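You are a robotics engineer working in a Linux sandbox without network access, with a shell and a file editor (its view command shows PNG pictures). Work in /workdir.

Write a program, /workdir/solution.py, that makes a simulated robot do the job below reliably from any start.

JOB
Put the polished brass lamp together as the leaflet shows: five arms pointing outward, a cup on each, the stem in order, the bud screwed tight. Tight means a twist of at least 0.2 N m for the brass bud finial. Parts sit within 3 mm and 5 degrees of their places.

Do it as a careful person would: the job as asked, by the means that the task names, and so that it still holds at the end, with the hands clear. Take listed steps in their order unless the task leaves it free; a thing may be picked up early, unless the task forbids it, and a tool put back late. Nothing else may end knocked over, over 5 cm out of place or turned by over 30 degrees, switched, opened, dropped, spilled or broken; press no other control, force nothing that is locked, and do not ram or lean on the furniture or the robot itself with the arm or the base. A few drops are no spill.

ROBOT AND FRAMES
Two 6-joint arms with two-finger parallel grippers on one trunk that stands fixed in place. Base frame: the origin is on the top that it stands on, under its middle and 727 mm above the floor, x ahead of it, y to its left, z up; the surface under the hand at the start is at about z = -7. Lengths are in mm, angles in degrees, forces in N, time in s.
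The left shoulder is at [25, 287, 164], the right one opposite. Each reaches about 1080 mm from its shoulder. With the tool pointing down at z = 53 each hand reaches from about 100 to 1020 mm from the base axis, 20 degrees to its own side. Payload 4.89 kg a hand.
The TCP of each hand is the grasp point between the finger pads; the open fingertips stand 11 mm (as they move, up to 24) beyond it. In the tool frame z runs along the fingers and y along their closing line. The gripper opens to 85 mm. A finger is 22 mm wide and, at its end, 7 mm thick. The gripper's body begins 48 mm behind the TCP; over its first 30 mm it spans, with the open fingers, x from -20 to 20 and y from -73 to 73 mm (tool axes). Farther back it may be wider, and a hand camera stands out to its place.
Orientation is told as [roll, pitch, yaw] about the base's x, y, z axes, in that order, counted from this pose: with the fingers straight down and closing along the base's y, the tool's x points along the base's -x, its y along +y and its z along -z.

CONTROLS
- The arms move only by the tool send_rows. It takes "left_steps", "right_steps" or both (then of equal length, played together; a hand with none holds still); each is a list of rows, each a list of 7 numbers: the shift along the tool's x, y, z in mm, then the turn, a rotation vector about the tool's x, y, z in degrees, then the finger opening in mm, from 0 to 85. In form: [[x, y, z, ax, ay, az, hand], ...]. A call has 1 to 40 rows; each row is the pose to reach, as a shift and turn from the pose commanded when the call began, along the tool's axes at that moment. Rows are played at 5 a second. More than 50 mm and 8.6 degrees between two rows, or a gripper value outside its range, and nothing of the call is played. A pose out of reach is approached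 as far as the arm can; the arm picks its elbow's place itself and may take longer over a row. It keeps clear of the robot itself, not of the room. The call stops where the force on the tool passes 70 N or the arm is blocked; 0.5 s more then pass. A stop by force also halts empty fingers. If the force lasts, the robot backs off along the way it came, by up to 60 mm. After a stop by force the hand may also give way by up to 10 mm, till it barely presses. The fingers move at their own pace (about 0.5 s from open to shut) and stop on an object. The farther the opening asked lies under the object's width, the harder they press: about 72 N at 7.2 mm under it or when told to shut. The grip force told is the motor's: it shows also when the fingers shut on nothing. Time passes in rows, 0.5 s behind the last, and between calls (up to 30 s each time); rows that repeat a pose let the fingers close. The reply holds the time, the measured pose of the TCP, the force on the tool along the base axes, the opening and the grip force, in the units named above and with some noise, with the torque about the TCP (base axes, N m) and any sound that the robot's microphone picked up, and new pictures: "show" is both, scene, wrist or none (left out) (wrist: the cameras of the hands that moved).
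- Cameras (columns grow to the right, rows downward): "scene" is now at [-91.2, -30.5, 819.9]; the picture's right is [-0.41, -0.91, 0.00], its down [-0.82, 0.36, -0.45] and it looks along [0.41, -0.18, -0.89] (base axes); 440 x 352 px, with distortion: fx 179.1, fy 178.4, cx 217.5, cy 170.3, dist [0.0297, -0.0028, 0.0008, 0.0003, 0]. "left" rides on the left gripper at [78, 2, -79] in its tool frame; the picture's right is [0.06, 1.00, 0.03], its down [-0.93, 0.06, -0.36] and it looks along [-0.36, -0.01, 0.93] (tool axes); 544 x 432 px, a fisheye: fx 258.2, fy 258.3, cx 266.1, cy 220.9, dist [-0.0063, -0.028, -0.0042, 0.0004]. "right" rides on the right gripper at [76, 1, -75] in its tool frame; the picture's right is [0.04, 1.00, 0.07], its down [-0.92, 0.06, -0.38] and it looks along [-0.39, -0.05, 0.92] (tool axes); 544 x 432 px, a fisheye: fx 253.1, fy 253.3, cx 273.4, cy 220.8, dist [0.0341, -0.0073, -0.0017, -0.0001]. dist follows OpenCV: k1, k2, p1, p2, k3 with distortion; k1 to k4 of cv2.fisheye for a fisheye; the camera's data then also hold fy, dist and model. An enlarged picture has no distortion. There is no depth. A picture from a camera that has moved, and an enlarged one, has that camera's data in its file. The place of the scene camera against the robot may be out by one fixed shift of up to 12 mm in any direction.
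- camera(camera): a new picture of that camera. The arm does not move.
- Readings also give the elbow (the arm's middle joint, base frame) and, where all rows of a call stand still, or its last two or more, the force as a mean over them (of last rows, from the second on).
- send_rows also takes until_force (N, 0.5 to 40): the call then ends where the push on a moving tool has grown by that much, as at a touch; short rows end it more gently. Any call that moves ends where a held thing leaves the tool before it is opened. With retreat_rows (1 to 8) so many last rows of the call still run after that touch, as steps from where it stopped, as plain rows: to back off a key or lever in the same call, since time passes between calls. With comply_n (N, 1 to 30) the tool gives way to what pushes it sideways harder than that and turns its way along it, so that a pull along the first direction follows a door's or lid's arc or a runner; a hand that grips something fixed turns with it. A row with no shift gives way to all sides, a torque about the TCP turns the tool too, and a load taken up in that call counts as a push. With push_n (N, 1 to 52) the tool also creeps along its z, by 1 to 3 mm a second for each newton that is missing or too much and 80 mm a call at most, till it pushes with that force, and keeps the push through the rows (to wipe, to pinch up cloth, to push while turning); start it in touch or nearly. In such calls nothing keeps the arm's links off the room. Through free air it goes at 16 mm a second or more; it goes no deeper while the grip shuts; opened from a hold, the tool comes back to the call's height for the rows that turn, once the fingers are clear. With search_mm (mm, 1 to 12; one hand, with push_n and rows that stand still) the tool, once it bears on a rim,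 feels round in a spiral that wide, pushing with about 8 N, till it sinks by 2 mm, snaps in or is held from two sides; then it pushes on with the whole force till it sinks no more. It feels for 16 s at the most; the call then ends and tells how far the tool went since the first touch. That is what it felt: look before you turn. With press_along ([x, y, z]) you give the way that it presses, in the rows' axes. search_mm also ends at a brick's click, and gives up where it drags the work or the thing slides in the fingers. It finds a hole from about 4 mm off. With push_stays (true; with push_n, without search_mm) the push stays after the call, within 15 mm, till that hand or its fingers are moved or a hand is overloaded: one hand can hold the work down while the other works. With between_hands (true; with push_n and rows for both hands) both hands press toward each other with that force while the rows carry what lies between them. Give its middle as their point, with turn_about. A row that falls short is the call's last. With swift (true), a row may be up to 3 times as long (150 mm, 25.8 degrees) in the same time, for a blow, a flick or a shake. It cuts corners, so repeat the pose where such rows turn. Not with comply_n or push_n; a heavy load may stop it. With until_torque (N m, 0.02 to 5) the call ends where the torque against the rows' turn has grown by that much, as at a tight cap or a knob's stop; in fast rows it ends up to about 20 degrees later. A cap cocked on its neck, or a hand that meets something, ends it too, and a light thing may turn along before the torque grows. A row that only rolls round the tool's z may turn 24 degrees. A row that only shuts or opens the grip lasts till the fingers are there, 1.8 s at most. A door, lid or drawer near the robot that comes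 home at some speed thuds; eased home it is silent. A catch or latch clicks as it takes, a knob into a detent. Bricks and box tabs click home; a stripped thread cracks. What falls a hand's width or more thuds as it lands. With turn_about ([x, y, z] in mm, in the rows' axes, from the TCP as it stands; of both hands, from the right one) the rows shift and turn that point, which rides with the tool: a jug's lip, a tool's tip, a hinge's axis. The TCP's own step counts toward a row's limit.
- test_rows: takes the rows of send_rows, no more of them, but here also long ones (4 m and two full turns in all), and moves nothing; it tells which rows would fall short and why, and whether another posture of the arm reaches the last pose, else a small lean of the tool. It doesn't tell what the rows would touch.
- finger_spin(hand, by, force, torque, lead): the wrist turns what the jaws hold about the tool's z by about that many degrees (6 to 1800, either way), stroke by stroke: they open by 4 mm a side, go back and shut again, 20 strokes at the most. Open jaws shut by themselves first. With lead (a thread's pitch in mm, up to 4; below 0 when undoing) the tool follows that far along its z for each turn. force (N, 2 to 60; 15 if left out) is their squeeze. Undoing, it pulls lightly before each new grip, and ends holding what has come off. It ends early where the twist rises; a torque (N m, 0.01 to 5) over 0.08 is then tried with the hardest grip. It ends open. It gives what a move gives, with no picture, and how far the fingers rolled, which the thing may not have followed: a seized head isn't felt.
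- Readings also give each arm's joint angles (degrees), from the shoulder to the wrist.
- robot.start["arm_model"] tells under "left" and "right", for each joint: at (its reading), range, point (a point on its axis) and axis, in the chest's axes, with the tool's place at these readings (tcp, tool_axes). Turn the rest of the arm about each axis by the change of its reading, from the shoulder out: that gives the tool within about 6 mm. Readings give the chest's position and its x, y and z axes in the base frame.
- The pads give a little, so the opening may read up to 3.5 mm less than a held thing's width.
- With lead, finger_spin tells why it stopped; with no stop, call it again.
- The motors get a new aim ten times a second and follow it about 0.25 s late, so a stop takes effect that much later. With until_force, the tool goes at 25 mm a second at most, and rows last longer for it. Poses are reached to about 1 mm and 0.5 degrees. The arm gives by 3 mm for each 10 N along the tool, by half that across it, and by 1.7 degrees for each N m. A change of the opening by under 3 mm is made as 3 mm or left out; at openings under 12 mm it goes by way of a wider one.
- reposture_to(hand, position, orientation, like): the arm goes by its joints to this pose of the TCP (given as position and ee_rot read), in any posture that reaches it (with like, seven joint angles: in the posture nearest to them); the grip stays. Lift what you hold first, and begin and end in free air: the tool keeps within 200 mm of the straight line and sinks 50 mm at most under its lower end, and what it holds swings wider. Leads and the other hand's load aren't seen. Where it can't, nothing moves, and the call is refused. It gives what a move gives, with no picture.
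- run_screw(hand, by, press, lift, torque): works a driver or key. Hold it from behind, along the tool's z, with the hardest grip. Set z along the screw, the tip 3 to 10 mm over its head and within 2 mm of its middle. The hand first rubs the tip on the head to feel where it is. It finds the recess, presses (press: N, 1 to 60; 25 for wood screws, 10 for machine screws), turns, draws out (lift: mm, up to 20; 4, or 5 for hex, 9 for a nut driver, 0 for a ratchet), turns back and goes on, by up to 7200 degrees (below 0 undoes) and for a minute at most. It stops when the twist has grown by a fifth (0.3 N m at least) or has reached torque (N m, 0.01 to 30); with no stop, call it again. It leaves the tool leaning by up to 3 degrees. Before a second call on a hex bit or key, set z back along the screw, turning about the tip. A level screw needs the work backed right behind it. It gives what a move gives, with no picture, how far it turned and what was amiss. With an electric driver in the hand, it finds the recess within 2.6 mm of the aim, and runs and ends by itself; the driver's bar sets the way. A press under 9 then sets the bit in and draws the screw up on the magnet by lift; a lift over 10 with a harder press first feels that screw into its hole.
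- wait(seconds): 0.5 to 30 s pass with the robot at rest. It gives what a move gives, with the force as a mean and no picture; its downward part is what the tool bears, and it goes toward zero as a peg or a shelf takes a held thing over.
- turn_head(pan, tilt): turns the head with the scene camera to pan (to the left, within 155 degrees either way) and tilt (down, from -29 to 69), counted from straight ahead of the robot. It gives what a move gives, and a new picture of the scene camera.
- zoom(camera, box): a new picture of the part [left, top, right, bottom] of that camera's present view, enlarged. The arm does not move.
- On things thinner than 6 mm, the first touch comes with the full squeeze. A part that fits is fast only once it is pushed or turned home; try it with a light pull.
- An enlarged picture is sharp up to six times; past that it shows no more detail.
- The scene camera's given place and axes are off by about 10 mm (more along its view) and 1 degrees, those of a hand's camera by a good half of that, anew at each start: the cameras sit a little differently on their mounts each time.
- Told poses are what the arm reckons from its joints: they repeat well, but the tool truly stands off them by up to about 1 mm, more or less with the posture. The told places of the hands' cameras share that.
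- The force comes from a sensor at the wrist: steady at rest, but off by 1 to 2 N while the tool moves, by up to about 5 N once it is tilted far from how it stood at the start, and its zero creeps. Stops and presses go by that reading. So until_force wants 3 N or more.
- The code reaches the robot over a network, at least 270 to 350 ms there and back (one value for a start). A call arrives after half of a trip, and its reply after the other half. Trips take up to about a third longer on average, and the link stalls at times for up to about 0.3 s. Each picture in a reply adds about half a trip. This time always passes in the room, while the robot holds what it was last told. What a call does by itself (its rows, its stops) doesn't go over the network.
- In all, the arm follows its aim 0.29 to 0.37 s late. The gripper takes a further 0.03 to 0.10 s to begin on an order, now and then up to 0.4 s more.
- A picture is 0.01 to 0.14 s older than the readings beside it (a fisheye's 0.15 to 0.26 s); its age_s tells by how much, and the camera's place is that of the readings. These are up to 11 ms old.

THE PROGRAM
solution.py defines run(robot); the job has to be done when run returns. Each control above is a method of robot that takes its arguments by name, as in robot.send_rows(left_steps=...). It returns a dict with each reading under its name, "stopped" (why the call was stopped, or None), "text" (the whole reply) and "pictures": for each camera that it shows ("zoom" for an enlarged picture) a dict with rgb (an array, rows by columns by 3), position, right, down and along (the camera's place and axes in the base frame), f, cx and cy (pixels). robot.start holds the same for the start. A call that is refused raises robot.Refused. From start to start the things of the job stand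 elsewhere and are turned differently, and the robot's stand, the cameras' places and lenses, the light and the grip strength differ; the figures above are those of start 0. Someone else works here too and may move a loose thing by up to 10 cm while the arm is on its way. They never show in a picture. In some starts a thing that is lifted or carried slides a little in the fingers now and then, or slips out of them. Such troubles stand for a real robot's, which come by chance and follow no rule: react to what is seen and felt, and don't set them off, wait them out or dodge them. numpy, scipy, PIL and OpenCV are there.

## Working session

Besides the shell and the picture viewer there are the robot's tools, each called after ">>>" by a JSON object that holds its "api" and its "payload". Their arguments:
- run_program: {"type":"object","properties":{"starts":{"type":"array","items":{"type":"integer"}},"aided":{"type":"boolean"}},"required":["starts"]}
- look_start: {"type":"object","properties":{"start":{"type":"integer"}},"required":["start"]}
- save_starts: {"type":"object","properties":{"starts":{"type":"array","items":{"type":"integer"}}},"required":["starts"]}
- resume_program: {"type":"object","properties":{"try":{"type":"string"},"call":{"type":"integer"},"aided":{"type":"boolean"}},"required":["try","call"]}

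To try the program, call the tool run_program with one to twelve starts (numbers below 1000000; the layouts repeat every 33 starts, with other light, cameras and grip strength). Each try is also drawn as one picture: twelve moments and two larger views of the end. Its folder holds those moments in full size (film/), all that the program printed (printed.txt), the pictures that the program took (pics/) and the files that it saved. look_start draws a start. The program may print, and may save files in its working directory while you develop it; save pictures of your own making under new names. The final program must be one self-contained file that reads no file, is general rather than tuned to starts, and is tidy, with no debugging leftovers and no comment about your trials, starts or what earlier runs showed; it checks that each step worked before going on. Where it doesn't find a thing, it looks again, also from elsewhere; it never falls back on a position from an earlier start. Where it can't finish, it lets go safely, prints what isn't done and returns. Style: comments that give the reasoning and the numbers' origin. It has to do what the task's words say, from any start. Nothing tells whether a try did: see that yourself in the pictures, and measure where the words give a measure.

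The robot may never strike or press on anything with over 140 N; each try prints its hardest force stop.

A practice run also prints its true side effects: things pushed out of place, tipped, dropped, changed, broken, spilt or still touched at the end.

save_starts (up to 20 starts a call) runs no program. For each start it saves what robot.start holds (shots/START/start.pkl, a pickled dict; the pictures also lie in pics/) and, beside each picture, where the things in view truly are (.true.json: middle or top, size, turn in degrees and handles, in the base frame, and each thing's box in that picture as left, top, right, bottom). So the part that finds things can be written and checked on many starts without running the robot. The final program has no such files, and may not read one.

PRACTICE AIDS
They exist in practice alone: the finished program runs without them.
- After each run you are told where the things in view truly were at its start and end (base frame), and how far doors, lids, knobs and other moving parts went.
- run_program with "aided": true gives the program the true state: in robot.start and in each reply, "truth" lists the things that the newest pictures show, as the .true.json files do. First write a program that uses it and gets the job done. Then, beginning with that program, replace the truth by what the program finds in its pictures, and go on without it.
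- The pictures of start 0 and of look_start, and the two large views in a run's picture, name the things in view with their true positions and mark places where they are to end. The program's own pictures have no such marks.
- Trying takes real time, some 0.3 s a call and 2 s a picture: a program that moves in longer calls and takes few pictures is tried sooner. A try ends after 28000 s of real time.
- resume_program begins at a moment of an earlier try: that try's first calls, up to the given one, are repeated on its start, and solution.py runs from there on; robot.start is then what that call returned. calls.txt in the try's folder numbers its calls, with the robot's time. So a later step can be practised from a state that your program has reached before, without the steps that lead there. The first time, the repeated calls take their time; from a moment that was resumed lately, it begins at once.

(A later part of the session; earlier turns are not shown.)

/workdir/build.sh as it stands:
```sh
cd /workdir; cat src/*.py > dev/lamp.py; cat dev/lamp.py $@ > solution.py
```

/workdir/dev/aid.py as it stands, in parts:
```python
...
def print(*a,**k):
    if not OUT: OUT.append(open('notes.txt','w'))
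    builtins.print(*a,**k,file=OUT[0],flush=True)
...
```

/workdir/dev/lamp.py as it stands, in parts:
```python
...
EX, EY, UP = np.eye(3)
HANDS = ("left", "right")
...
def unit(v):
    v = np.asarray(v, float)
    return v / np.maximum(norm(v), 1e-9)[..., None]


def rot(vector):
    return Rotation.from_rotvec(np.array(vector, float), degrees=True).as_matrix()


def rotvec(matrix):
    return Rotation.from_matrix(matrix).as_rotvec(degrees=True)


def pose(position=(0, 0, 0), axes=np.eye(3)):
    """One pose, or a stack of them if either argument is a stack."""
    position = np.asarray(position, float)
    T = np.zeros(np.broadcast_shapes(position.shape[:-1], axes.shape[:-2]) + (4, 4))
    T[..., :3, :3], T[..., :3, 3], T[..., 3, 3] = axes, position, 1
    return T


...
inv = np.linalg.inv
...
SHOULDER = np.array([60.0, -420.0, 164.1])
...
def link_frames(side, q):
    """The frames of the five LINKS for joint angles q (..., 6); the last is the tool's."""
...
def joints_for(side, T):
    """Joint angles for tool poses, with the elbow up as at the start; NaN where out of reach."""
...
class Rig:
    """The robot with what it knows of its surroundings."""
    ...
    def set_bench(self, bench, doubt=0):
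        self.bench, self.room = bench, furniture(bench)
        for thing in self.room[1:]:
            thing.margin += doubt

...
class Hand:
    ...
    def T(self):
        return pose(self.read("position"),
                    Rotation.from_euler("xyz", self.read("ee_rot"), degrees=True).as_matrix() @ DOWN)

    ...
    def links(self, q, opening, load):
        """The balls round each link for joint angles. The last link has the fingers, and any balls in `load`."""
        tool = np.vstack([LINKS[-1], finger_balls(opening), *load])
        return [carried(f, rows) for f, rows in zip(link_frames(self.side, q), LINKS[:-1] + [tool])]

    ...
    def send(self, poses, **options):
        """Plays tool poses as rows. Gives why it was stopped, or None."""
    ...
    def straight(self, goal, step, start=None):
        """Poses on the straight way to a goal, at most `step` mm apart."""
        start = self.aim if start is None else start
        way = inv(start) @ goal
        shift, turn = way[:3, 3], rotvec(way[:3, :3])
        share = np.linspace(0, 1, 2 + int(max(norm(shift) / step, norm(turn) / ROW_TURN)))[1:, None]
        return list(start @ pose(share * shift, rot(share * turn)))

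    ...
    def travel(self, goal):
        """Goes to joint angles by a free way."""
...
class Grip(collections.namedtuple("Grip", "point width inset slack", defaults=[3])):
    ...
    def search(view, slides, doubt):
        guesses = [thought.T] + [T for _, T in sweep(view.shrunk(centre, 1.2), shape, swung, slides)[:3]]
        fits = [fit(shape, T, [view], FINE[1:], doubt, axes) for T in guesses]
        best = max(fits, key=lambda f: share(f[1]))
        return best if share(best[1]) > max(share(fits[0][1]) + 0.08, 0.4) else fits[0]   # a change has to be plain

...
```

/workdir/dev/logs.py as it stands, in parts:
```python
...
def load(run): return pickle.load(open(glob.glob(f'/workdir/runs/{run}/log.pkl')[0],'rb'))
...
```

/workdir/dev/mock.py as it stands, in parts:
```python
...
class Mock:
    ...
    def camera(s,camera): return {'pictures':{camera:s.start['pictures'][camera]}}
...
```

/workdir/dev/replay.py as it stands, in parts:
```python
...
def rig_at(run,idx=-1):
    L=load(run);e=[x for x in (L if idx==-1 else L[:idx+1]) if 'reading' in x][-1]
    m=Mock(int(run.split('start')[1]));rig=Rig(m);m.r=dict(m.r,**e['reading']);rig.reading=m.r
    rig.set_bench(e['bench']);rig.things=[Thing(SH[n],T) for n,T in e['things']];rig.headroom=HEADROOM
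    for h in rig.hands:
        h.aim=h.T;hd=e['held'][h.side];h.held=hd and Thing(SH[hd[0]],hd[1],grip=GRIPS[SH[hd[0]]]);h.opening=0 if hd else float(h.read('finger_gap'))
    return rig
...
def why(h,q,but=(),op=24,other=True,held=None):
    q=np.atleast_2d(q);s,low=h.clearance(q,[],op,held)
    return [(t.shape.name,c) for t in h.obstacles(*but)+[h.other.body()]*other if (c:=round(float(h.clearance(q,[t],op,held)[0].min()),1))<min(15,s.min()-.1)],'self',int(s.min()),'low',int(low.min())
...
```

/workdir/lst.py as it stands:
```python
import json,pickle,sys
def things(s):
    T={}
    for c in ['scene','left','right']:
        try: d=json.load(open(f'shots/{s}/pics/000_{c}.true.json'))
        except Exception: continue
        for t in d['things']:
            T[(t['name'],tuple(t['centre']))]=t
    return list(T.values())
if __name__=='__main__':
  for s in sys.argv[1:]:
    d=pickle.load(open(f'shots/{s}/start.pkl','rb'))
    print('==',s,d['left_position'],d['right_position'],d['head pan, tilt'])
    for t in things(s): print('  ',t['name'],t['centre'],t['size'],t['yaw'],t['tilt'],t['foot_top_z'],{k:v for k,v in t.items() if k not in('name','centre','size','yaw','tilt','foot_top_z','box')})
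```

View /workdir/pics/m0.png

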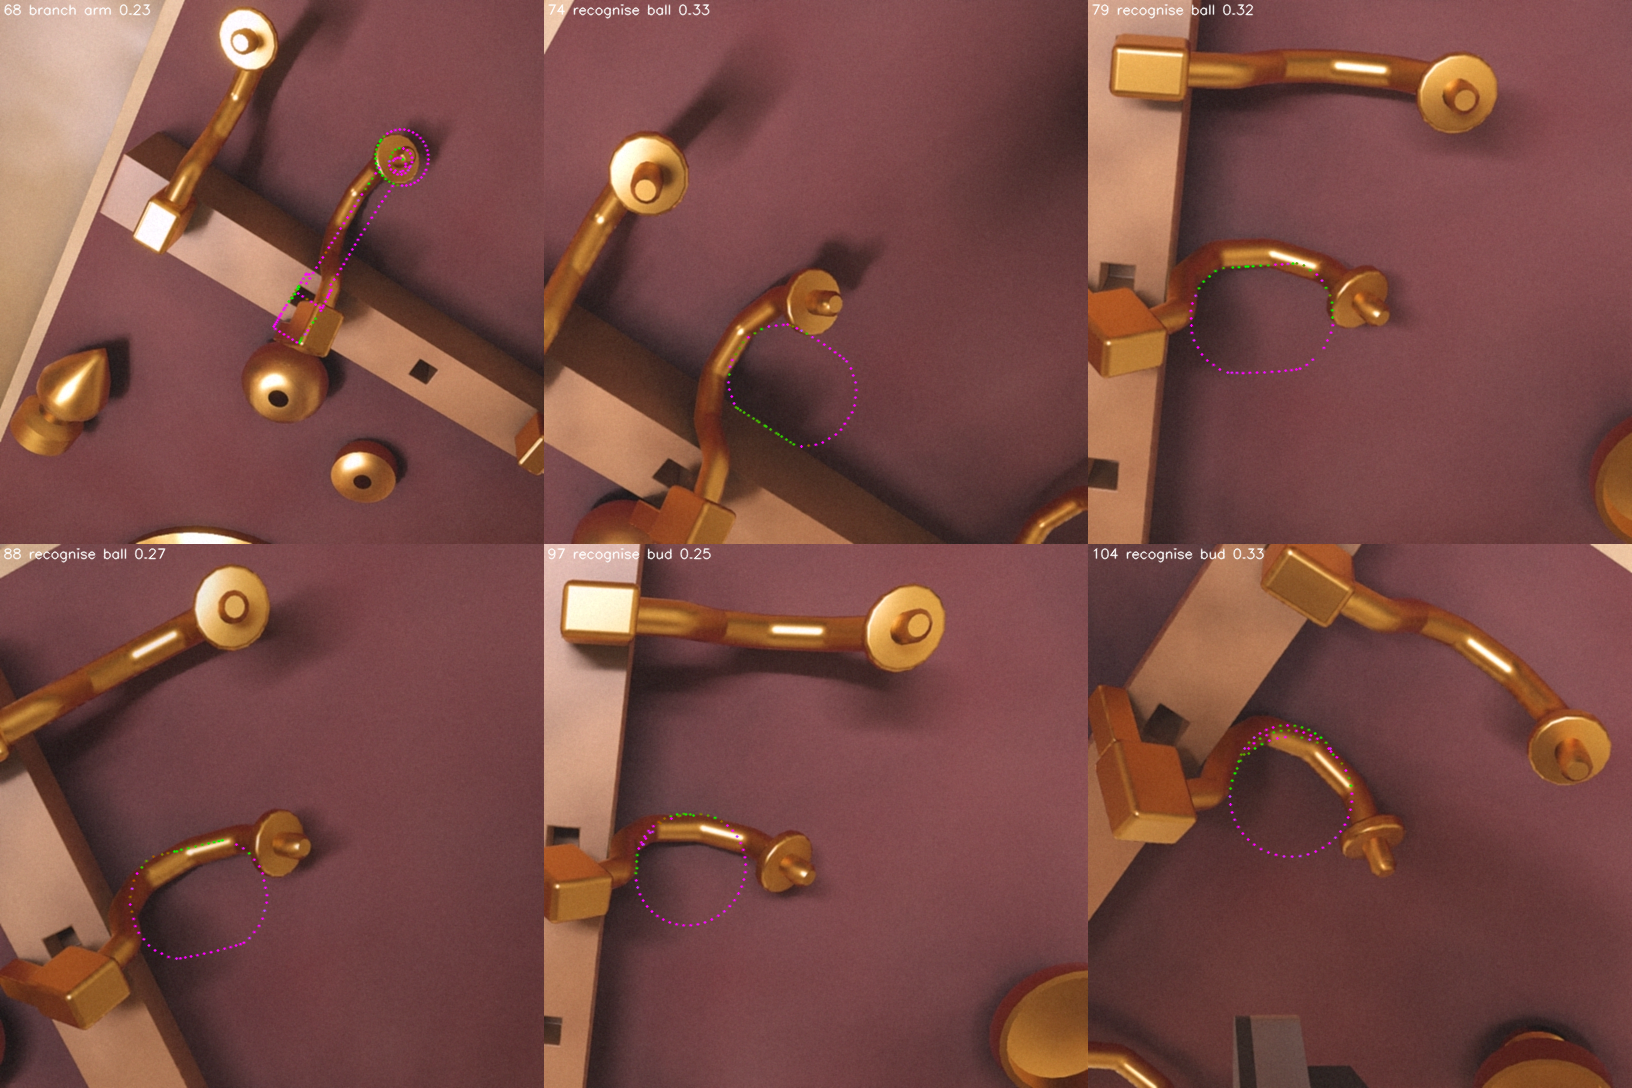

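```bash
cd /workdir && grep -n -B4 -A3 "fell short" runs/027_start48/notes.txt | cut -c1-200; echo; grep -v -E " (glint|whole|recognise|branch|foot) " runs/027_start43/notes.txt | sed -n '5,75p' | cut -c1-175
```

```text
102-101 581s peck height=0.154 entry=143 offset=[0.75 0.28 -0.00] F=[-2.50 -3.10 11.40] at=[-0.20 0.06]
103-102 592s placed best=ball [299.6 -200.5 130.1 t0.5 h20.4] moved=[0.89 0.09 -0.16] share=0.778 n=74
104-103 592s pick side=right part=column T=[176.2 -355.9 68.5 t150.0 h22.8] out=[0.00 0.00 90.00] cost=170 pitch=-30
105-104 599s again best=column [169.7 -358.6 6.2 t0.0 h-0.0] moved=[-1.54 -0.58 0.02] share=0.845 in_view=1
106:Trouble: the right arm fell short.
107-105 611s whole spot=[181.33 -356.35 14.19]
108-106 611s glint score=0.0503 busy=0.0503 yellow=0.621
109-107 611s recognise place=[182.47 -354.96 20.19] best=column [170.2 -359.3 6.2 t0.0 h-0.0] share=0.84 proof=66.8 rival=4.04 in_view=1
110-108 611s glint score=0.0424 busy=0.0426 yellow=0.549
111-109 611s recognise place=[130.29 -305.86 11.19] best=ball [145.7 -319.1 11.7 t70.6 h-140.8] share=0.315 proof=-9.69 rival=0 in_view=1
112-110 611s pick side=right part=column T=[175.0 -356.9 68.5 t150.0 h25.6] out=[0.00 0.00 90.00] cost=207 pitch=-30
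113-111 623s again best=column [170.1 -358.4 6.2 t0.0 h-0.0] moved=[-0.11 0.85 0.02] share=0.855 in_view=1
114:Trouble: the right arm fell short.
115-112 634s whole spot=[181.33 -356.35 14.19]
116-113 634s glint score=0.0585 busy=0.0585 yellow=0.643
117-114 634s recognise place=[184.45 -352.99 20.19] best=column [170.2 -358.6 6.2 t0.2 h-153.7] share=0.838 proof=68.1 rival=1.91 in_view=1

47 118s pick side=left part=bud T=[191.5 -61.2 32.1 t166.1 h48.5] out=[0.00 0.00 90.00] cost=239 pitch=75
48 138s again best=bud [166.7 -89.6 15.8 t88.9 h131.0] moved=[-0.09 -0.46 -0.01] share=0.803 in_view=1
49 148s gripped gap=29.7 F=[-0.30 -1.30 2.70] off=[-0.26 0.01 -0.10]
50 158s held best=bud [207.1 -252.7 90.8 t0.2 h-170.2] moved=[-0.01 0.06 0.12] turn=[0.07 -0.17 0.25] share=0.889 gap=[29.70]
51 172s pick side=right part=arm T=[304.0 122.1 66.4 t151.6 h92.6] out=[0.00 0.00 75.00] cost=286 pitch=-24
52 193s again best=arm [303.4 110.9 37.4 t4.8 h92.0] moved=[-0.73 -0.11 -0.00] share=0.679 in_view=0.982
53 201s gripped gap=11.9 F=[0.70 0.80 1.30] off=[-0.33 0.21 0.13]
54 227s side best=arm [322.1 -76.6 142.2 t1.3 h-73.4] moved=[-0.26 0.07 -1.37] turn=[0.12 1.33 0.05] share=0.757 n=161
55 227s held best=arm [322.2 -76.7 143.6 t1.4 h-73.5] moved=[-0.24 0.26 -0.79] turn=[0.14 1.42 0.12] share=0.496 gap=[11.90]
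56 227s lamp best=foot [313.9 -47.3 0.9 t0.0 h-1.3] moved=[0.14 -0.26 -0.02] share=0.868 n=396
57 234s peck height=1.52 entry=17 offset=[0.00 0.00 0.00] F=[-4.00 -1.00 15.10] at=[0.45 0.37]
58 254s placed best=arm [322.6 -75.8 101.0 t2.6 h-72.6] moved=[0.06 0.25 2.07] share=0.77 n=196
59 254s pick side=left part=arm T=[359.6 123.6 66.0 t152.5 h92.1] out=[0.00 0.00 75.00] cost=273 pitch=-24
60 261s again best=arm [360.0 113.2 36.7 t3.8 h91.8] moved=[0.03 0.20 -0.00] share=0.784 in_view=0.976
61 270s gripped gap=11.9 F=[-2.20 -0.70 0.80] off=[0.30 -0.48 0.07]
62 286s side best=arm [285.3 -65.8 132.4 t32.3 h-145.3] moved=[-8.90 -6.41 -16.16] turn=[0.21 -32.13 -0.17] share=0.666 n=190
63 286s held best=arm [285.7 -65.4 133.4 t32.3 h-144.7] moved=[13.24 -0.47 29.36] turn=[0.16 -32.12 -0.61] share=0.47 gap=[11.90]
Trouble: the arm cannot be put there as it is held.
Trouble: the arm cannot be put there as it is held.
64 302s side best=arm [304.5 111.9 111.9 t0.7 h92.3] moved=[-0.02 0.91 -0.40] turn=[-0.26 0.55 0.14] share=0.717 n=193
65 302s held best=arm [304.7 110.9 112.3 t0.9 h91.9] moved=[0.04 0.54 -0.36] turn=[-0.57 0.58 0.46] share=0.813 gap=[11.90]
66 310s peck height=-1.57 entry=17 offset=[0.00 0.00 0.00] F=[-1.60 -0.10 6.00] at=[-0.14 -0.31]
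67 318s pick side=right part=arm T=[304.1 119.4 67.1 t156.0 h92.6] out=[0.00 0.00 75.00] cost=312 pitch=-24
68 328s again best=arm [303.4 114.4 38.3 t1.7 h92.1] moved=[-0.78 4.11 -0.00] share=0.576 in_view=0.981
69 332s again best=arm [303.5 113.7 38.7 t2.3 h92.1] moved=[0.08 -0.59 -0.00] share=0.596 in_view=0.982
70 332s speed v=[0.02 -0.17 -0.00]
71 341s gripped gap=11.9 F=[-0.50 1.20 1.60] off=[-0.25 0.13 0.18]
72 357s side best=arm [292.3 -62.9 142.0 t4.7 h-145.2] moved=[2.44 1.46 -2.31] turn=[0.06 -4.87 0.02] share=0.698 n=167
73 357s held best=arm [291.1 -63.3 143.0 t4.7 h-145.5] moved=[-0.52 0.35 5.02] turn=[0.20 -4.94 0.25] share=0.515 gap=[11.90]
74 361s side best=arm [289.6 -64.6 143.1 t0.3 h-145.7] moved=[1.10 0.22 -0.87] turn=[0.19 0.44 0.19] share=0.673 n=175
75 361s held best=arm [288.5 -64.9 143.9 t0.3 h-145.6] moved=[-0.01 0.02 -0.26] turn=[0.18 0.44 0.15] share=0.387 gap=[11.90]
76 361s lamp best=foot [313.8 -47.4 0.9 t0.0 h-1.3] moved=[-0.13 -0.07 -0.03] share=0.837 n=381
77 369s peck height=2.43 entry=17 offset=[0.00 0.00 0.00] F=[-0.50 -0.20 1.60] at=[-0.23 0.18]
78 374s peck height=2.34 entry=17 offset=[-0.66 -0.46 -0.00] F=[0.00 0.40 1.80] at=[0.72 0.24]
79 379s peck height=2.34 entry=17 offset=[0.66 0.46 0.00] F=[-5.40 -2.00 13.70] at=[-0.79 -0.47]
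80 383s peck height=2.23 entry=17 offset=[0.09 0.25 0.00] F=[-1.90 -1.70 13.20] at=[-0.13 -0.17]
81 388s peck height=2.13 entry=17 offset=[-0.35 -0.15 0.00] F=[-2.20 -2.50 14.10] at=[0.52 0.33]
82 392s peck height=2.14 entry=17 offset=[-0.75 -0.60 0.00] F=[0.60 1.80 13.10] at=[0.42 0.58]
83 397s peck height=2.13 entry=17 offset=[-0.56 -0.03 0.00] F=[0.90 -1.50 12.80] at=[0.53 0.22]
84 401s peck height=2.23 entry=17 offset=[-0.25 -0.55 0.00] F=[-0.90 0.20 14.40] at=[0.22 0.63]
85 406s peck height=2.13 entry=17 offset=[-0.84 -0.42 0.00] F=[-2.00 -0.60 12.80] at=[0.30 0.40]
86 410s peck height=2.15 entry=17 offset=[-1.41 -0.59 0.00] F=[1.40 1.40 12.10] at=[0.78 0.47]
87 415s peck height=2.13 entry=17 offset=[-0.99 -0.17 0.00] F=[0.70 1.10 12.30] at=[0.15 -0.05]
88 420s peck height=2.33 entry=17 offset=[-0.66 0.34 0.00] F=[0.00 -1.00 1.40] at=[0.13 -0.26]
89 424s peck height=2.13 entry=17 offset=[-0.66 -0.26 0.00] F=[-2.60 0.90 12.70] at=[-0.17 0.34]
90 429s peck height=2.23 entry=17 offset=[-1.23 -0.06 0.00] F=[1.20 -3.00 12.60] at=[0.40 0.25]
91 433s peck height=2.24 entry=17 offset=[-1.01 -0.62 0.00] F=[2.00 0.70 12.40] at=[0.18 0.50]
92 438s peck height=2.33 entry=17 offset=[-0.44 -0.42 0.00] F=[-2.50 -1.30 14.10] at=[0.01 0.10]
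93 442s peck height=2.33 entry=17 offset=[-0.97 -0.70 0.00] F=[1.70 1.70 12.70] at=[0.14 0.08]
94 446s peck height=2.33 entry=17 offset=[-0.55 -0.28 0.00] F=[-1.00 1.50 12.60] at=[-0.58 -0.04]
95 451s peck height=2.33 entry=17 offset=[-0.88 0.22 0.00] F=[0.60 -3.20 13.50] at=[-0.15 -0.24]
Trouble: the arm does not go down to its seat.
96 459s side best=arm [289.2 -64.6 142.5 t0.7 h-145.4] moved=[1.29 0.60 -1.03] turn=[0.07 0.36 0.03] share=0.663 n=174
97 459s held best=arm [288.0 -65.0 143.4 t0.6 h-145.2] moved=[-0.05 -0.11 0.07] turn=[0.03 0.29 -0.25] share=0.568 gap=[11.90]
98 459s lamp best=foot [313.1 -47.3 1.0 t0.0 h-1.2] moved=[-0.65 0.08 0.07] share=0.825 n=372
99 467s peck height=2.05 entry=17 offset=[0.00 0.00 0.00] F=[-1.80 -2.10 14.00] at=[0.02 0.11]
100 471s peck height=2.05 entry=17 offset=[-0.39 -0.46 0.00] F=[-1.20 -1.20 13.00] at=[-0.09 0.27]
101 476s peck height=2.06 entry=17 offset=[-0.81 -0.88 0.00] F=[1.80 2.40 12.70] at=[0.43 0.39]
102 480s peck height=2.05 entry=17 offset=[-0.45 -0.40 0.00] F=[1.10 0.10 12.90] at=[-0.03 -0.09]
103 485s peck height=1.85 entry=17 offset=[0.14 -0.35 0.00] F=[-1.60 -0.70 12.20] at=[-0.12 0.06]
104 492s placed best=arm [290.1 -65.7 100.3 t2.3 h-145.8] moved=[1.59 -1.24 1.35] share=0.698 n=193
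105 492s pick side=right part=arm T=[247.8 119.9 66.4 t151.6 h92.5] out=[0.00 0.00 75.00] cost=314 pitch=-24
106 531s again best=arm [247.3 108.7 37.4 t4.8 h92.1] moved=[-0.78 -0.20 -0.00] share=0.733 in_view=1
107 538s gripped gap=11.9 F=[1.40 0.00 1.20] off=[-0.32 -0.37 -0.47]
108 574s side best=arm [344.9 -47.8 142.4 t1.3 h-1.6] moved=[1.21 0.31 -0.96] turn=[0.17 1.55 0.18] share=0.71 n=169
109 574s held best=arm [343.9 -47.8 143.2 t1.2 h-1.6] moved=[0.15 -0.28 -0.79] turn=[0.09 1.47 0.12] share=0.588 gap=[11.90]
110 574s lamp best=foot [313.4 -47.0 1.0 t0.0 h-0.9] moved=[0.24 0.29 -0.02] share=0.801 n=357
111 582s peck height=1.16 entry=17 offset=[0.00 0.00 0.00] F=[-2.60 -1.10 13.60] at=[-0.01 -0.27]
112 590s placed best=arm [343.6 -47.4 100.4 t2.6 h-1.6] moved=[0.24 0.11 1.46] share=0.807 n=188
113 590s pick side=left part=arm T=[415.4 125.7 65.6 t153.1 h91.9] out=[0.00 0.00 75.00] cost=218 pitch=-24
114 592s again best=arm [415.9 115.3 36.6 t3.7 h91.8] moved=[0.12 -0.06 -0.00] share=0.821 in_view=0.988
```

```bash
cd /workdir && for s in 50 60; do grep -v -E " (glint) " runs/027_start$s/notes.txt | grep -B4 -A12 "slipped" | cut -c1-175; echo; done
```

```text
41 88s pick side=right part=arm T=[183.5 117.8 69.8 t160.7 h93.3] out=[0.00 0.00 75.00] cost=349 pitch=-17
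42 115s again best=arm [183.4 108.5 40.0 t2.7 h93.0] moved=[-0.18 -0.51 -0.00] share=0.713 in_view=0.982
43 122s gripped gap=12.2 F=[-1.30 0.30 1.00] off=[-0.10 -0.21 -0.25]
   STOP send_rows stopped in row 7 (right hand): the held thing left the tool; the commanded pose is now the measured one
Trouble: the arm slipped out of the fingers.
44 134s branch T=[183.1 109.3 41.6 t4.8 h93.2] off=[-1.98 0.11 1.26] share=0.65
45 134s pick side=right part=arm T=[182.5 120.4 70.8 t151.2 h93.2] out=[0.00 0.00 75.00] cost=372 pitch=-24
46 137s again best=arm [183.2 108.1 42.5 t6.2 h93.1] moved=[0.20 -1.08 0.00] share=0.715 in_view=0.988
47 145s gripped gap=12.2 F=[-1.00 0.20 0.90] off=[-0.06 0.22 -0.26]
48 168s side best=arm [213.6 -68.6 143.9 t1.3 h-86.9] moved=[-0.22 -3.39 -5.97] turn=[-0.14 -1.22 0.18] share=0.768 n=173
49 168s held best=arm [213.9 -67.9 145.1 t1.3 h-86.9] moved=[4.55 0.13 4.01] turn=[-0.01 -1.23 0.14] share=0.319 gap=[12.20]
50 171s side best=arm [212.6 -65.9 149.2 t0.4 h-86.9] moved=[-0.52 -0.59 -0.84] turn=[-0.13 -0.06 0.06] share=0.756 n=183
51 171s held best=arm [213.2 -65.4 150.0 t0.4 h-86.9] moved=[0.11 -0.11 0.09] turn=[-0.17 -0.14 0.01] share=0.395 gap=[12.20]
52 171s lamp best=foot [213.0 -35.3 6.6 t0.0 h-14.8] moved=[0.65 0.22 -0.20] share=0.835 n=429
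53 179s peck height=1.2 entry=17 offset=[0.00 0.00 0.00] F=[-1.10 2.60 12.10] at=[0.07 0.56]
54 187s placed best=arm [214.1 -65.2 105.4 t2.5 h-87.3] moved=[-0.57 0.08 0.83] share=0.778 n=181
55 187s pick side=right part=arm T=[240.1 121.4 68.5 t155.5 h94.0] out=[0.00 0.00 75.00] cost=332 pitch=-24

96 392s pick side=right part=bell T=[260.9 -294.6 29.7 t142.0 h74.4] out=[0.00 0.00 90.00] cost=191 pitch=-38
97 399s again best=bell [259.9 -301.7 4.4 t0.0 h139.2] moved=[0.67 -1.13 0.02] share=0.893 in_view=1
98 409s gripped gap=39.2 F=[0.70 -0.30 0.60] off=[-0.08 0.22 0.18]
   STOP send_rows stopped in row 6 (right hand): the held thing left the tool; the commanded pose is now the measured one
Trouble: the bell slipped out of the fingers.
99 418s whole spot=[259.71 -293.08 12.39]
101 418s recognise place=[259.98 -309.13 18.39] best=bell [260.3 -301.6 4.4 t0.0 h-0.0] share=0.898 proof=60.9 rival=7.18 in_view=1
103 418s recognise place=[161.45 -323.68 9.39] best=ball [147.7 -342.8 22.4 t125.8 h-117.7] share=0.321 proof=-9.34 rival=0 in_view=1
105 418s recognise place=[103.16 -301.28 9.39] best=ball [105.5 -316.7 6.0 t54.6 h-131.5] share=0.316 proof=-7.82 rival=0 in_view=0.839
107 418s recognise place=[-14.55 -266.31 9.39] best=ball [7.2 -287.3 2.7 t40.9 h-154.8] share=0.295 proof=-10.4 rival=0 in_view=1
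108 418s pick side=right part=bell T=[261.0 -295.5 29.7 t142.0 h84.0] out=[0.00 0.00 90.00] cost=210 pitch=-38
109 433s again best=bell [260.1 -301.4 4.4 t0.0 h-0.0] moved=[-0.26 0.24 0.02] share=0.869 in_view=1
110 441s gripped gap=40 F=[0.50 0.10 0.70] off=[-0.17 -0.00 -0.01]
111 460s held best=bell [346.5 -35.5 304.5 t0.2 h-126.3] moved=[-0.39 0.13 -0.30] turn=[0.06 -0.02 -0.05] share=0.832 gap=[40.00]
112 460s lamp best=foot [346.0 -36.2 4.5 t0.0 h23.8] moved=[-0.31 -0.56 -0.01] share=0.869 n=325
113 474s peck height=-0.366 entry=147 offset=[0.00 0.00 0.00] F=[0.60 -1.00 0.30] at=[-0.41 0.33]
114 485s placed best=bell [346.4 -36.4 102.3 t0.2 h23.8] moved=[0.31 -0.14 -0.26] share=0.815 n=126
```

```bash
cd /workdir && cat > dev/t31.py <<'E'
import re,glob,sys
for run in sys.argv[1:]:
  for d in sorted(glob.glob(f'runs/{run}_start*')):
    last=None;out=[];z=None
    for l in open(d+'/notes.txt'):
        if ' pick ' in l: side=re.search(r'side=(.)',l)[1]
        if ' peck ' in l: last=float(re.search(r'height=(\S+)',l)[1]);F=float(re.search(r'F=\[\S+ \S+ (\S+)\]',l)[1])
        if ' placed ' in l and last is not None:
            out.append('%s%s %.1f/%.1f'%(side,re.search(r'best=(...)',l)[1],last,float(re.search(r'moved=\[\S+ \S+ (\S+)\]',l)[1])));last=None
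        if ' spin ' in l and last is not None: out.append('%sBUD %.1f'%(side,last));last=None
    print(d[5:],' '.join(o for o in out if o[1:4] not in('bel',)))
E
python3 dev/t31.py 027 021 | sed 's/arm /a/g; s/cup /c/g'
```

```text
027_start41 ra-0.0/0.6 ra0.3/0.8 la0.1/1.2 la-0.5/1.2 ra0.1/-0.3 lbal -0.7/-0.8 rcol -0.3/0.2 lbow -0.3/0.3 rcol -0.3/-0.2 rBUD 0.2 rc-0.4/0.3 rc-0.6/-0.1 lc-0.6/0.1 lc-0.5/0.1 rc-0.8/-0.2
027_start43 ra1.5/2.1 ra1.9/1.4 ra1.2/1.5 la0.7/0.1 ra1.6/1.2 rbal 0.0/-0.3 rcol -0.6/0.8 rbow -0.2/0.2 rcol -0.3/0.0 rBUD 0.3 lc-0.2/0.5 lc-0.2/0.3 rc-0.5/-0.1 rc-1.0/-0.1 rc-0.7/-0.0
027_start45 ra0.8/0.4 la0.4/1.0 la0.1/0.8 la-0.1/1.0 la0.3/0.6 rbal 0.0/-0.6 rcol 0.0/0.2 rbow -0.4/0.1 lcol -0.5/-0.2 rBUD 0.3 rc-0.5/0.0 lc-0.7/-0.5 rc-0.7/-0.2 rc-0.6/-0.1 rc-0.9/-0.3
027_start46 
027_start48 ra-0.0/1.1 ra0.2/1.1 la0.3/-0.1 la0.2/1.0 la0.6/0.4 rbal 0.2/-0.2 rcol -0.0/-0.0 rbow 0.4/0.2 rcol -0.2/-0.3 rBUD 0.6 rc-0.8/-0.4 rc-1.3/-0.2 lc-0.5/0.0 rc-0.8/0.3 rc-0.8/0.3
027_start50 ra1.2/0.8 ra-0.1/0.8 ra0.0/1.5 la0.2/1.2 la0.0/-0.1 lbal 0.1/-0.2 rcol -0.4/-0.3 rbow -0.3/-0.1 lcol 0.5/0.3 rBUD 0.1 rc-1.2/-0.1 rc-1.4/-0.6 rc-1.4/-0.2 rc-1.0/-0.2 rc-1.5/-0.6
027_start51 la0.3/0.6 ra0.4/1.3 la0.4/1.6 la0.7/2.3
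027_start52 
027_start56 la-0.0/0.6 la0.5/0.6 la-0.4/0.4 la0.4/0.1 ra0.6/1.4 lbal -0.8/-0.7 lcol -0.1/0.2 lbow 0.1/0.4 lcol -0.5/-0.1 lBUD 1.1 lc-0.9/0.4 lc-0.9/-0.1 lc-0.5/0.6 lc-0.5/0.5 rc-1.6/-0.3
027_start57 ra0.6/0.7 la0.2/1.6 la0.5/1.1 la0.7/0.6 la0.7/1.6 lbal -0.6/-0.3 lcol 0.1/-0.2 rbow 0.2/0.1 rcol 0.1/0.4 rBUD 0.5 rc-0.4/0.3 rc-0.4/0.3 rc-0.6/-0.3 rc-0.5/0.1 lc-0.4/0.3
027_start58 ra1.4/1.0 ra1.3/0.6 ra0.7/1.0 la0.1/0.5 ra0.5/0.5 lbal 0.1/-0.4 rcol 0.4/-0.3 rbow -0.2/-0.7 rcol -0.5/-0.1 rBUD 0.2 rc-1.6/-0.3 rc-1.4/-0.1 lc-1.9/-0.7 lc-1.0/-0.7 lc-0.7/-0.2
027_start60 la0.4/1.4 ra-0.0/1.0 la0.3/0.2 ra0.5/1.2 la0.3/0.5 rbal -0.2/-0.5 rcol -0.7/0.1 rbow -0.1/0.2 rcol -0.4/-0.1 rBUD 0.2 rc-0.5/0.1 lc-0.3/0.0 lc-0.6/0.3 lc-0.4/0.4 rc-0.8/0.1
021_start37 ra1.1/0.8 ra2.0/1.4 la1.3/0.7 la1.2/1.1 la1.5/1.2 lbal 0.3/-0.3 lcol -0.3/1.2 rbow -0.4/-0.2 lcol 0.5/0.3 rBUD 0.3 rc-0.8/-0.1 rc-1.0/-0.2 rc-0.3/-0.2 lc-0.5/0.2 rc-0.8/-0.2
021_start39 la0.7/0.1 la1.1/0.4 la0.3/-0.0 la1.0/0.5 la0.2/0.7 lbal 0.7/-0.3 lcol -0.4/0.5 lbow -0.6/0.3 lcol -0.1/-0.2 lBUD 0.3 lc-1.6/-1.0 lc-1.7/-1.1 lc-1.6/-0.8 lc-1.6/-0.7 lc-1.0/-0.3
021_start44 la-0.2/1.1 la0.4/-0.0 la1.4/0.9 la0.9/1.0 la0.2/1.0 lbal 0.5/0.0 lcol 0.1/0.1 lbow 0.4/0.6 lcol 0.3/0.1 lBUD 0.6 lc-0.7/0.1 lc-0.7/0.1 lc-0.7/0.4 lc-0.6/0.8 lc-0.6/0.7
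021_start53 la0.2/0.5 ra0.5/1.4 la0.2/1.9 ra-0.3/1.1 la0.3/1.1 rbal 0.1/-0.6 rcol -0.0/0.2 rbow 0.1/0.5 rcol -0.4/-0.4 rBUD 0.2 lc-1.3/0.1 lc-0.7/-0.0 lc-1.0/-0.4 rc-1.1/0.6
021_start55 ra0.4/0.1 ra0.1/1.4 ra0.2/1.2 ra0.1/-0.3 ra0.1/1.3 lbal 0.3/-0.2 rcol 0.4/0.0 rbow -0.5/0.1 rcol -0.4/-0.2 rBUD 1.1 rc-1.1/-0.4 rc-1.2/-0.4 rc-1.4/-0.5 rc-1.4/-0.7 rc-1.1/-0.5
021_start63 ra0.7/0.9 ra0.4/1.4 la0.7/0.2 la0.6/0.6 la0.7/0.8 lbal 0.0/-0.2 rcol 0.4/0.1 rbow 0.0/-0.3 lcol -0.0/-0.1 rBUD 0.0
021_start70 ra0.5/1.0 ra0.7/1.2 la0.5/0.8 la0.7/1.0 la0.3/1.2 lbal 0.2/-0.5 lcol 0.3/-0.1 rbow -0.1/0.5 lcol 0.3/-0.2 rBUD 0.0 rc-0.7/-0.3 rc-0.9/-0.2 rc-0.9/-0.2 lc-0.7/0.1 rc-1.0/-0.2
021_start71 ra-0.2/1.3 ra0.3/0.2 ra0.9/1.8 la0.0/0.3 la0.9/-0.0 lbal 0.3/-0.9 rcol 1.8/1.4 rbow -0.7/0.2 rcol 0.2/-0.1 rBUD 0.5 rc-1.8/-0.4 rc-1.2/-0.4 lc-1.3/0.1 lc-0.6/-0.4 rc-1.3/-0.1
```

```bash
cd /workdir && cat > dev/t30.py <<'E'
from replay import *
L=load('027_start48')
for i in (103,110):
    e=L[i];print(joints_for('right',e['T']).round(1),joints_for('right',pose(e['out'])@e['T']).round(1))
    rig=rig_at('027_start48',i+1);r=rig.hands[1]
    q=joints_for('right',pose(np.outer(np.arange(0,100,15),UP))@e['T'])
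    print([why(r,x,op=41) for x in q][:3], rig.hands[0].q)
for e in L[114:125]:
    if e['tag']=='pick': print(e['side'],joints_for(e['side'],e['T']).round(1))
print(pickle.load(open('/workdir/shots/0/start.pkl','rb'))['arm_model']['right'])
E
cd dev; python3 t30.py | cut -c1-1200; grep -E " (59[0-9]|60[0-9]|61[01])\.[0-9] s" ../runs/027_start48/calls.txt
```

```text
[ -6.  -28.4 151.6  96.4 103.9 154.6] [ -6.  -37.  140.3  76.5 103.9 154.6]
[([('column', 5.6), ('arm', 9.3)], 'self', 12, 'low', 37), ([('column', 5.8)], 'self', 14, 'low', 52), ([], 'self', 17, 'low', 67)] [-10.9 -17.4 107.2 126.   76.4   1.4]
[ -4.9 -28.7 151.8  96.6 104.7 153. ] [ -4.9 -37.3 140.5  76.7 104.7 153. ]
[([('arm', 8.6), ('column', 5.6)], 'self', 12, 'low', 37), ([('arm', 10.2), ('column', 5.8)], 'self', 13, 'low', 52), ([], 'self', 17, 'low', 67)] [-10.9 -17.4 107.2 126.   76.3   1.4]
right [ -6.6 -16.6 147.5  93.1 103.7 163.3]
right [-16.4 -13.3 148.8 125.8 101.5 130.7]
{'at': [1.21, -8.15, 0.0, 92.48, 84.44, 90.0, 1.14], 'range': [[-170.0, 170.0], [-95.0, 112.0], [0.0, 0.0], [2.0, 164.0], [-66.0, 273.0], [-170.0, 170.0], [-175.0, 175.0]], 'point': [[60.0, -420.0, 0.0], [57.1, -282.0, 0.0], [57.1, -282.0, 0.0], [-0.4, -414.3, 420.7], [389.6, -406.0, 459.5], [387.0, -279.1, 459.5], [487.1, -277.0, 359.7]], 'axis': [[0.0, 0.0, 1.0], [-0.0211, 0.9998, 0.0], [0.0, 0.0, 0.0], [-0.0211, 0.9998, 0.0], [0.0211, -0.9998, 0.0], [-0.9998, -0.0211, -0.0018], [0.0018, 0.0, -1.0]], 'slides': [False, False, False, False, False, False, False], 'tcp': [487.4, -277.0, 217.6], 'tool_axes': [[-1.0, -0.0013, -0.0018], [-0.0013, 1.0, 0.0], [0.0018, 0.0, -1.0]]}
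218 591.9 s send_rows
219 592.3 s zoom
220 596.8 s send_rows
221 599.1 s send_rows
222 599.5 s zoom
223 601.1 s send_rows
224 602.6 s send_rows
225 606.4 s wait
226 608.9 s send_rows
227 610.8 s send_rows
228 611.1 s camera
229 611.8 s zoom
```

```bash
cd /workdir && cat > dev/e13.py <<'E'
def run(robot):
    rig=Rig(robot);l,r=rig.hands
    def test(qs):
        P=link_frames('right',np.array(qs))[-1]
        steps=inv(r.aim)@P
        rows=np.c_[steps[:,:3,3],rotvec(steps[:,:3,:3]),np.full(len(steps),41)]
        return robot.test_rows(right_steps=rows.round(3).tolist())
    top=np.array([-6,-37,140.3,76.5,103.9,154.6]);bot=np.array([-6,-28.4,151.6,96.4,103.9,154.6])
    rig.set_bench(pose((323,38,6),rot(-1*UP)));rig.headroom=290
    mid=np.array([-6,-37,115,51,103.9,154.6]);r.opening=41
    r.travel(mid)
    rep=test([*np.linspace(mid,top,5)[1:],*np.linspace(top,bot,19)[1:]])
    builtins.print({k:v for k,v in rep.items() if k!='pictures'})
E
sh build.sh dev/aid.py dev/e13.py
```

```text
(no output)
```

>>> {"api": "resume_program", "payload": {"try": "027_start48", "call": 1}}

```text
start 48: the program crashed; ended at 3 s after 0 calls; force stops 0; side effects: none; picture: runs/028_start48/film.png
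truly, at the start (base frame, mm): branch lamp foot middle [299.0, -200.0, 139.0], turned -106.0 degrees; brass lamp arm middle [211.0, 83.0, 44.0], turned 89.0 degrees; brass lamp arm middle [267.0, 81.0, 44.0], turned 89.0 degrees; brass lamp arm middle [323.0, 80.0, 44.0], turned 89.0 degrees; brass lamp arm middle [379.0, 79.0, 44.0], turned 89.0 degrees; brass lamp arm middle [435.0, 77.0, 44.0], turned 89.0 degrees; small oil cup middle [187.0, 167.0, 19.0], turned -108.0 degrees; small oil cup middle [269.0, 241.0, 19.0], turned -160.0 degrees; small oil cup middle [439.0, 173.0, 19.0], turned 105.0 degrees; small oil cup middle [286.0, -36.0, 19.0], turned 129.0 degrees; small oil cup middle [244.0, -532.0, 19.0], turned -106.0 degrees; brass bell piece middle [441.0, -356.0, 19.0], turned -133.0 degrees; brass ball piece middle [363.0, 216.0, 20.0], turned 119.0 degrees; brass column middle [171.0, -358.0, 32.0], turned 39.0 degrees; large oil bowl middle [307.0, -405.0, 23.0], turned -31.0 degrees; brass collar middle [428.0, -470.0, 14.0], turned -26.0 degrees
truly, at the end (base frame, mm): branch lamp foot middle [299.0, -200.0, 139.0], turned -106.0 degrees; brass lamp arm middle [211.0, 83.0, 44.0], turned 89.0 degrees; brass lamp arm middle [267.0, 81.0, 44.0], turned 89.0 degrees; brass lamp arm middle [323.0, 80.0, 44.0], turned 89.0 degrees; brass lamp arm middle [379.0, 79.0, 44.0], turned 89.0 degrees; brass lamp arm middle [435.0, 77.0, 44.0], turned 89.0 degrees; small oil cup middle [187.0, 167.0, 19.0], turned -108.0 degrees; small oil cup middle [269.0, 241.0, 19.0], turned -160.0 degrees; small oil cup middle [439.0, 173.0, 19.0], turned 105.0 degrees; small oil cup middle [286.0, -36.0, 19.0], turned 129.0 degrees; small oil cup middle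 [244.0, -532.0, 19.0], turned -106.0 degrees; brass bell piece middle [441.0, -356.0, 19.0], turned -133.0 degrees; brass ball piece middle [363.0, 216.0, 20.0], turned 119.0 degrees; brass column middle [171.0, -358.0, 32.0], turned 39.0 degrees; large oil bowl middle [307.0, -405.0, 23.0], turned -31.0 degrees; brass collar middle [428.0, -470.0, 14.0], turned -26.0 degrees
Traceback (most recent call last):
  File "solution.py", line 2135, in run
    rig=Rig(robot);l,r=rig.hands
  File "solution.py", line 2128, in init
    def init(self,robot): RIG[0]=self;_init(self,robot)
                                      ~~~~~^^^^^^^^^^^^
  File "solution.py", line 708, in __init__
    self.hands = [Hand(self, side) for side in HANDS]
                  ~~~~^^^^^^^^^^^^
  File "solution.py", line 774, in __init__
    self.lens = rig.reading["pictures"][side]
                ~~~~~~~~~~~~~~~~~~~~~~~^^^^^^
KeyError: 'left'
```

```bash
cd /workdir && sed -i 's/^    rig=Rig(robot);l,r=rig.hands/    robot.start["pictures"]={h:robot.camera(camera=h)["pictures"][h] for h in HANDS};rig=Rig(robot);l,r=rig.hands/' dev/e13.py && sh build.sh dev/aid.py dev/e13.py
```

```text
(no output)
```

>>> {"api": "resume_program", "payload": {"try": "027_start48", "call": 1}}

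```text
start 48: the program ran to its end; ended at 10 s after 4 calls; force stops 0; side effects: none; picture: runs/029_start48/film.png
truly, at the start (base frame, mm): branch lamp foot middle [299.0, -200.0, 139.0], turned -106.0 degrees; brass lamp arm middle [211.0, 83.0, 44.0], turned 89.0 degrees; brass lamp arm middle [267.0, 81.0, 44.0], turned 89.0 degrees; brass lamp arm middle [323.0, 80.0, 44.0], turned 89.0 degrees; brass lamp arm middle [379.0, 79.0, 44.0], turned 89.0 degrees; brass lamp arm middle [435.0, 77.0, 44.0], turned 89.0 degrees; small oil cup middle [187.0, 167.0, 19.0], turned -108.0 degrees; small oil cup middle [269.0, 241.0, 19.0], turned -160.0 degrees; small oil cup middle [439.0, 173.0, 19.0], turned 105.0 degrees; small oil cup middle [286.0, -36.0, 19.0], turned 129.0 degrees; small oil cup middle [244.0, -532.0, 19.0], turned -106.0 degrees; brass bell piece middle [441.0, -356.0, 19.0], turned -133.0 degrees; brass ball piece middle [363.0, 216.0, 20.0], turned 119.0 degrees; brass column middle [171.0, -358.0, 32.0], turned 39.0 degrees; large oil bowl middle [307.0, -405.0, 23.0], turned -31.0 degrees; brass collar middle [428.0, -470.0, 14.0], turned -26.0 degrees
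truly, at the end (base frame, mm): branch lamp foot middle [299.0, -200.0, 139.0], turned -106.0 degrees; brass lamp arm middle [211.0, 83.0, 44.0], turned 89.0 degrees; brass lamp arm middle [267.0, 81.0, 44.0], turned 89.0 degrees; brass lamp arm middle [323.0, 80.0, 44.0], turned 89.0 degrees; brass lamp arm middle [379.0, 79.0, 44.0], turned 89.0 degrees; brass lamp arm middle [435.0, 77.0, 44.0], turned 89.0 degrees; small oil cup middle [187.0, 167.0, 19.0], turned -108.0 degrees; small oil cup middle [269.0, 241.0, 19.0], turned -160.0 degrees; small oil cup middle [439.0, 173.0, 19.0], turned 105.0 degrees; small oil cup middle [286.0, -36.0, 19.0], turned 129.0 degrees; small oil cup middle [244.0, -532.0, 19.0], turned -106.0 degrees; brass bell piece middle [441.0, -356.0, 19.0], turned -133.0 degrees; brass ball piece middle [363.0, 216.0, 20.0], turned 119.0 degrees; brass column middle [171.0, -358.0, 32.0], turned 39.0 degrees; large oil bowl middle [307.0, -405.0, 23.0], turned -31.0 degrees; brass collar middle [428.0, -470.0, 14.0], turned -26.0 degrees
{'stopped': None, 'text': 'every row is in reach', 'every row is in reach': ''}
```

```bash
cd /workdir && cat > dev/e13.py <<'E'
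def run(robot):
    robot.start["pictures"]={h:robot.camera(camera=h)["pictures"][h] for h in HANDS};rig=Rig(robot);l,r=rig.hands
    r.opening=41
    for k in range(3):
        r.send(r.straight(pose(-25*UP)@r.aim,5),until_force=7)
        builtins.print(r.T[:3,3],r.q,[x for x in rig.reading['text'].split('\n') if not x.startswith(('left','right','chest','head'))])
E
sh build.sh dev/aid.py dev/e13.py
```

```text
(no output)
```

>>> {"api": "resume_program", "payload": {"try": "027_start48", "call": 223}}

```text
start 48: the program ran to its end; ended at 606 s after 5 calls; force stops 0; side effects: none; picture: runs/030_start48/film.png
truly, at the start (base frame, mm): branch lamp foot middle [299.0, -200.0, 139.0], turned -106.0 degrees; brass lamp arm middle [211.0, 83.0, 44.0], turned 89.0 degrees; brass lamp arm middle [267.0, 81.0, 44.0], turned 89.0 degrees; brass lamp arm middle [323.0, 80.0, 44.0], turned 89.0 degrees; brass lamp arm middle [379.0, 79.0, 44.0], turned 89.0 degrees; brass lamp arm middle [435.0, 77.0, 44.0], turned 89.0 degrees; small oil cup middle [187.0, 167.0, 19.0], turned -108.0 degrees; small oil cup middle [269.0, 241.0, 19.0], turned -160.0 degrees; small oil cup middle [439.0, 173.0, 19.0], turned 105.0 degrees; small oil cup middle [286.0, -36.0, 19.0], turned 129.0 degrees; small oil cup middle [244.0, -532.0, 19.0], turned -106.0 degrees; brass bell piece middle [441.0, -356.0, 19.0], turned -133.0 degrees; brass ball piece middle [363.0, 216.0, 20.0], turned 119.0 degrees; brass column middle [171.0, -358.0, 32.0], turned 39.0 degrees; large oil bowl middle [307.0, -405.0, 23.0], turned -31.0 degrees; brass collar middle [428.0, -470.0, 14.0], turned -26.0 degrees
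truly, at the end (base frame, mm): branch lamp foot middle [299.0, -200.0, 139.0], turned -106.0 degrees; brass lamp arm middle [364.0, -176.0, 108.0], turned 20.0 degrees; brass lamp arm middle [342.0, -254.0, 108.0], turned -52.0 degrees; brass lamp arm middle [261.0, -258.0, 108.0], turned -124.0 degrees; brass lamp arm middle [232.0, -182.0, 108.0], turned 164.0 degrees; brass lamp arm middle [296.0, -131.0, 108.0], turned 92.0 degrees; small oil cup middle [187.0, 167.0, 19.0], turned -108.0 degrees; small oil cup middle [269.0, 241.0, 19.0], turned -160.0 degrees; small oil cup middle [439.0, 173.0, 19.0], turned 105.0 degrees; small oil cup middle [286.0, -36.0, 19.0], turned 129.0 degrees; small oil cup middle [244.0, -532.0, 19.0], turned -106.0 degrees; brass bell piece middle [299.0, -200.0, 117.0], turned -100.0 degrees; brass ball piece middle [300.0, -200.0, 144.0], turned -90.0 degrees; brass column middle [171.0, -358.0, 32.0], turned 39.0 degrees; large oil bowl middle [307.0, -405.0, 23.0], turned -31.0 degrees; brass bud finial middle [179.0, -230.0, 21.0], turned -111.0 degrees
[ 174.6 -356.4  155. ] [ -6.1 -37.2 140.9  76.9 104.  154.4] ['time: 603.6']
[ 174.7 -356.4  155.1] [ -6.1 -37.2 140.9  76.9 104.  154.4] ['time: 604.9']
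[ 174.7 -356.4  155.1] [ -6.1 -37.2 140.9  76.9 104.  154.4] ['time: 606.1']
```

```bash
cd /workdir && cat > dev/e13.py <<'E'
def run(robot):
    robot.start["pictures"]={h:robot.camera(camera=h)["pictures"][h] for h in HANDS};rig=Rig(robot);l,r=rig.hands
    r.opening=41
    def gaps():
        L=r.links(r.q,41,[]);out=[]
        for i in range(3):
          for j in (3,4):
            if j-i<2: continue
            d=cdist(L[i][:,:3],L[j][:,:3])-L[i][:,3:]-L[j][:,3];a,b=np.unravel_index(d.argmin(),d.shape)
            if d.min()<40 and i<2: out.append((i,j,int(a),int(b),round(float(d.min()),1)))
        return out
    def t(goal):
        steps=inv(r.aim)@np.array(r.straight(goal,5));rows=np.c_[steps[:,:3,3],rotvec(steps[:,:3,:3]),np.full(len(steps),41)]
        return robot.test_rows(right_steps=rows.round(3).tolist())['text'][:200]
    out=unit((r.T[:3,3]-SHOULDER)*(1,1,0))
    builtins.print(t(pose(-25*UP)@r.aim))
    for k in range(5):
        for o in ({'until_force':7},{}):
            r.aim=r.T;g=r.aim.copy();g[2,3]=125
            r.send(r.straight(g,5),**o)
            builtins.print(k,o,r.T[:3,3],gaps(),rig.reading['stopped'],rig.reading['time'])
        r.aim=r.T;g=pose(5*out)@r.aim;g[2,3]=160;r.send(r.straight(g,5)+[g])
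E
sh build.sh dev/aid.py dev/e13.py
```

```text
(no output)
```

>>> {"api": "resume_program", "payload": {"try": "027_start48", "call": 223}}

```text
start 48: the program ran to its end; ended at 633 s after 18 calls; force stops 0; side effects: none; picture: runs/031_start48/film.png
truly, at the start (base frame, mm): branch lamp foot middle [299.0, -200.0, 139.0], turned -106.0 degrees; brass lamp arm middle [211.0, 83.0, 44.0], turned 89.0 degrees; brass lamp arm middle [267.0, 81.0, 44.0], turned 89.0 degrees; brass lamp arm middle [323.0, 80.0, 44.0], turned 89.0 degrees; brass lamp arm middle [379.0, 79.0, 44.0], turned 89.0 degrees; brass lamp arm middle [435.0, 77.0, 44.0], turned 89.0 degrees; small oil cup middle [187.0, 167.0, 19.0], turned -108.0 degrees; small oil cup middle [269.0, 241.0, 19.0], turned -160.0 degrees; small oil cup middle [439.0, 173.0, 19.0], turned 105.0 degrees; small oil cup middle [286.0, -36.0, 19.0], turned 129.0 degrees; small oil cup middle [244.0, -532.0, 19.0], turned -106.0 degrees; brass bell piece middle [441.0, -356.0, 19.0], turned -133.0 degrees; brass ball piece middle [363.0, 216.0, 20.0], turned 119.0 degrees; brass column middle [171.0, -358.0, 32.0], turned 39.0 degrees; large oil bowl middle [307.0, -405.0, 23.0], turned -31.0 degrees; brass collar middle [428.0, -470.0, 14.0], turned -26.0 degrees
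truly, at the end (base frame, mm): branch lamp foot middle [299.0, -200.0, 139.0], turned -106.0 degrees; brass lamp arm middle [364.0, -176.0, 108.0], turned 20.0 degrees; brass lamp arm middle [342.0, -254.0, 108.0], turned -52.0 degrees; brass lamp arm middle [261.0, -258.0, 108.0], turned -124.0 degrees; brass lamp arm middle [232.0, -182.0, 108.0], turned 164.0 degrees; brass lamp arm middle [296.0, -131.0, 108.0], turned 92.0 degrees; small oil cup middle [187.0, 167.0, 19.0], turned -108.0 degrees; small oil cup middle [269.0, 241.0, 19.0], turned -160.0 degrees; small oil cup middle [439.0, 173.0, 19.0], turned 105.0 degrees; small oil cup middle [286.0, -36.0, 19.0], turned 129.0 degrees; small oil cup middle [244.0, -532.0, 19.0], turned -106.0 degrees; brass bell piece middle [299.0, -200.0, 117.0], turned -100.0 degrees; brass ball piece middle [300.0, -200.0, 144.0], turned -90.0 degrees; brass column middle [171.0, -358.0, 32.0], turned 39.0 degrees; large oil bowl middle [307.0, -405.0, 23.0], turned -31.0 degrees; brass bud finial middle [179.0, -230.0, 21.0], turned -111.0 degrees
right hand would fall short: row 2, 3, 4, 5 (row 2: the arm would meet the robot's body; short by 6.0 mm and 0.0 degrees; no clear posture reaches the last pose from here; it does with the tool turned
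0 {'until_force': 7} [ 174.8 -356.4  155.5] [(0, 4, 2, 85, 5.3), (1, 4, 0, 112, 16.8)] None 604.0
0 {} [ 174.8 -356.4  155.5] [(0, 4, 2, 85, 5.3), (1, 4, 0, 112, 16.8)] None 605.3
1 {'until_force': 7} [ 178.9 -354.2  125.8] [(0, 4, 3, 112, 10.6), (1, 4, 0, 126, 25.4)] None 609.4
1 {} [ 179.  -354.2  124.7] [(0, 4, 3, 112, 10.9), (1, 4, 0, 126, 25.7)] None 610.6
2 {'until_force': 7} [ 183.4 -351.9  125.1] [(0, 4, 3, 112, 15.8), (1, 4, 0, 126, 30.5)] None 615.9
2 {} [ 183.4 -351.9  125.1] [(0, 4, 3, 112, 15.8), (1, 4, 0, 126, 30.5)] None 617.1
3 {'until_force': 7} [ 187.5 -349.3  125.7] [(0, 4, 3, 112, 21.3), (1, 4, 0, 112, 35.8)] None 622.4
3 {} [ 187.9 -349.2  124.6] [(0, 4, 3, 112, 21.5), (1, 4, 0, 126, 36.0)] None 623.6
4 {'until_force': 7} [ 191.9 -347.   124.9] [(0, 4, 3, 112, 26.2)] None 628.9
4 {} [ 191.8 -347.   125. ] [(0, 4, 3, 112, 26.2)] None 630.1
```

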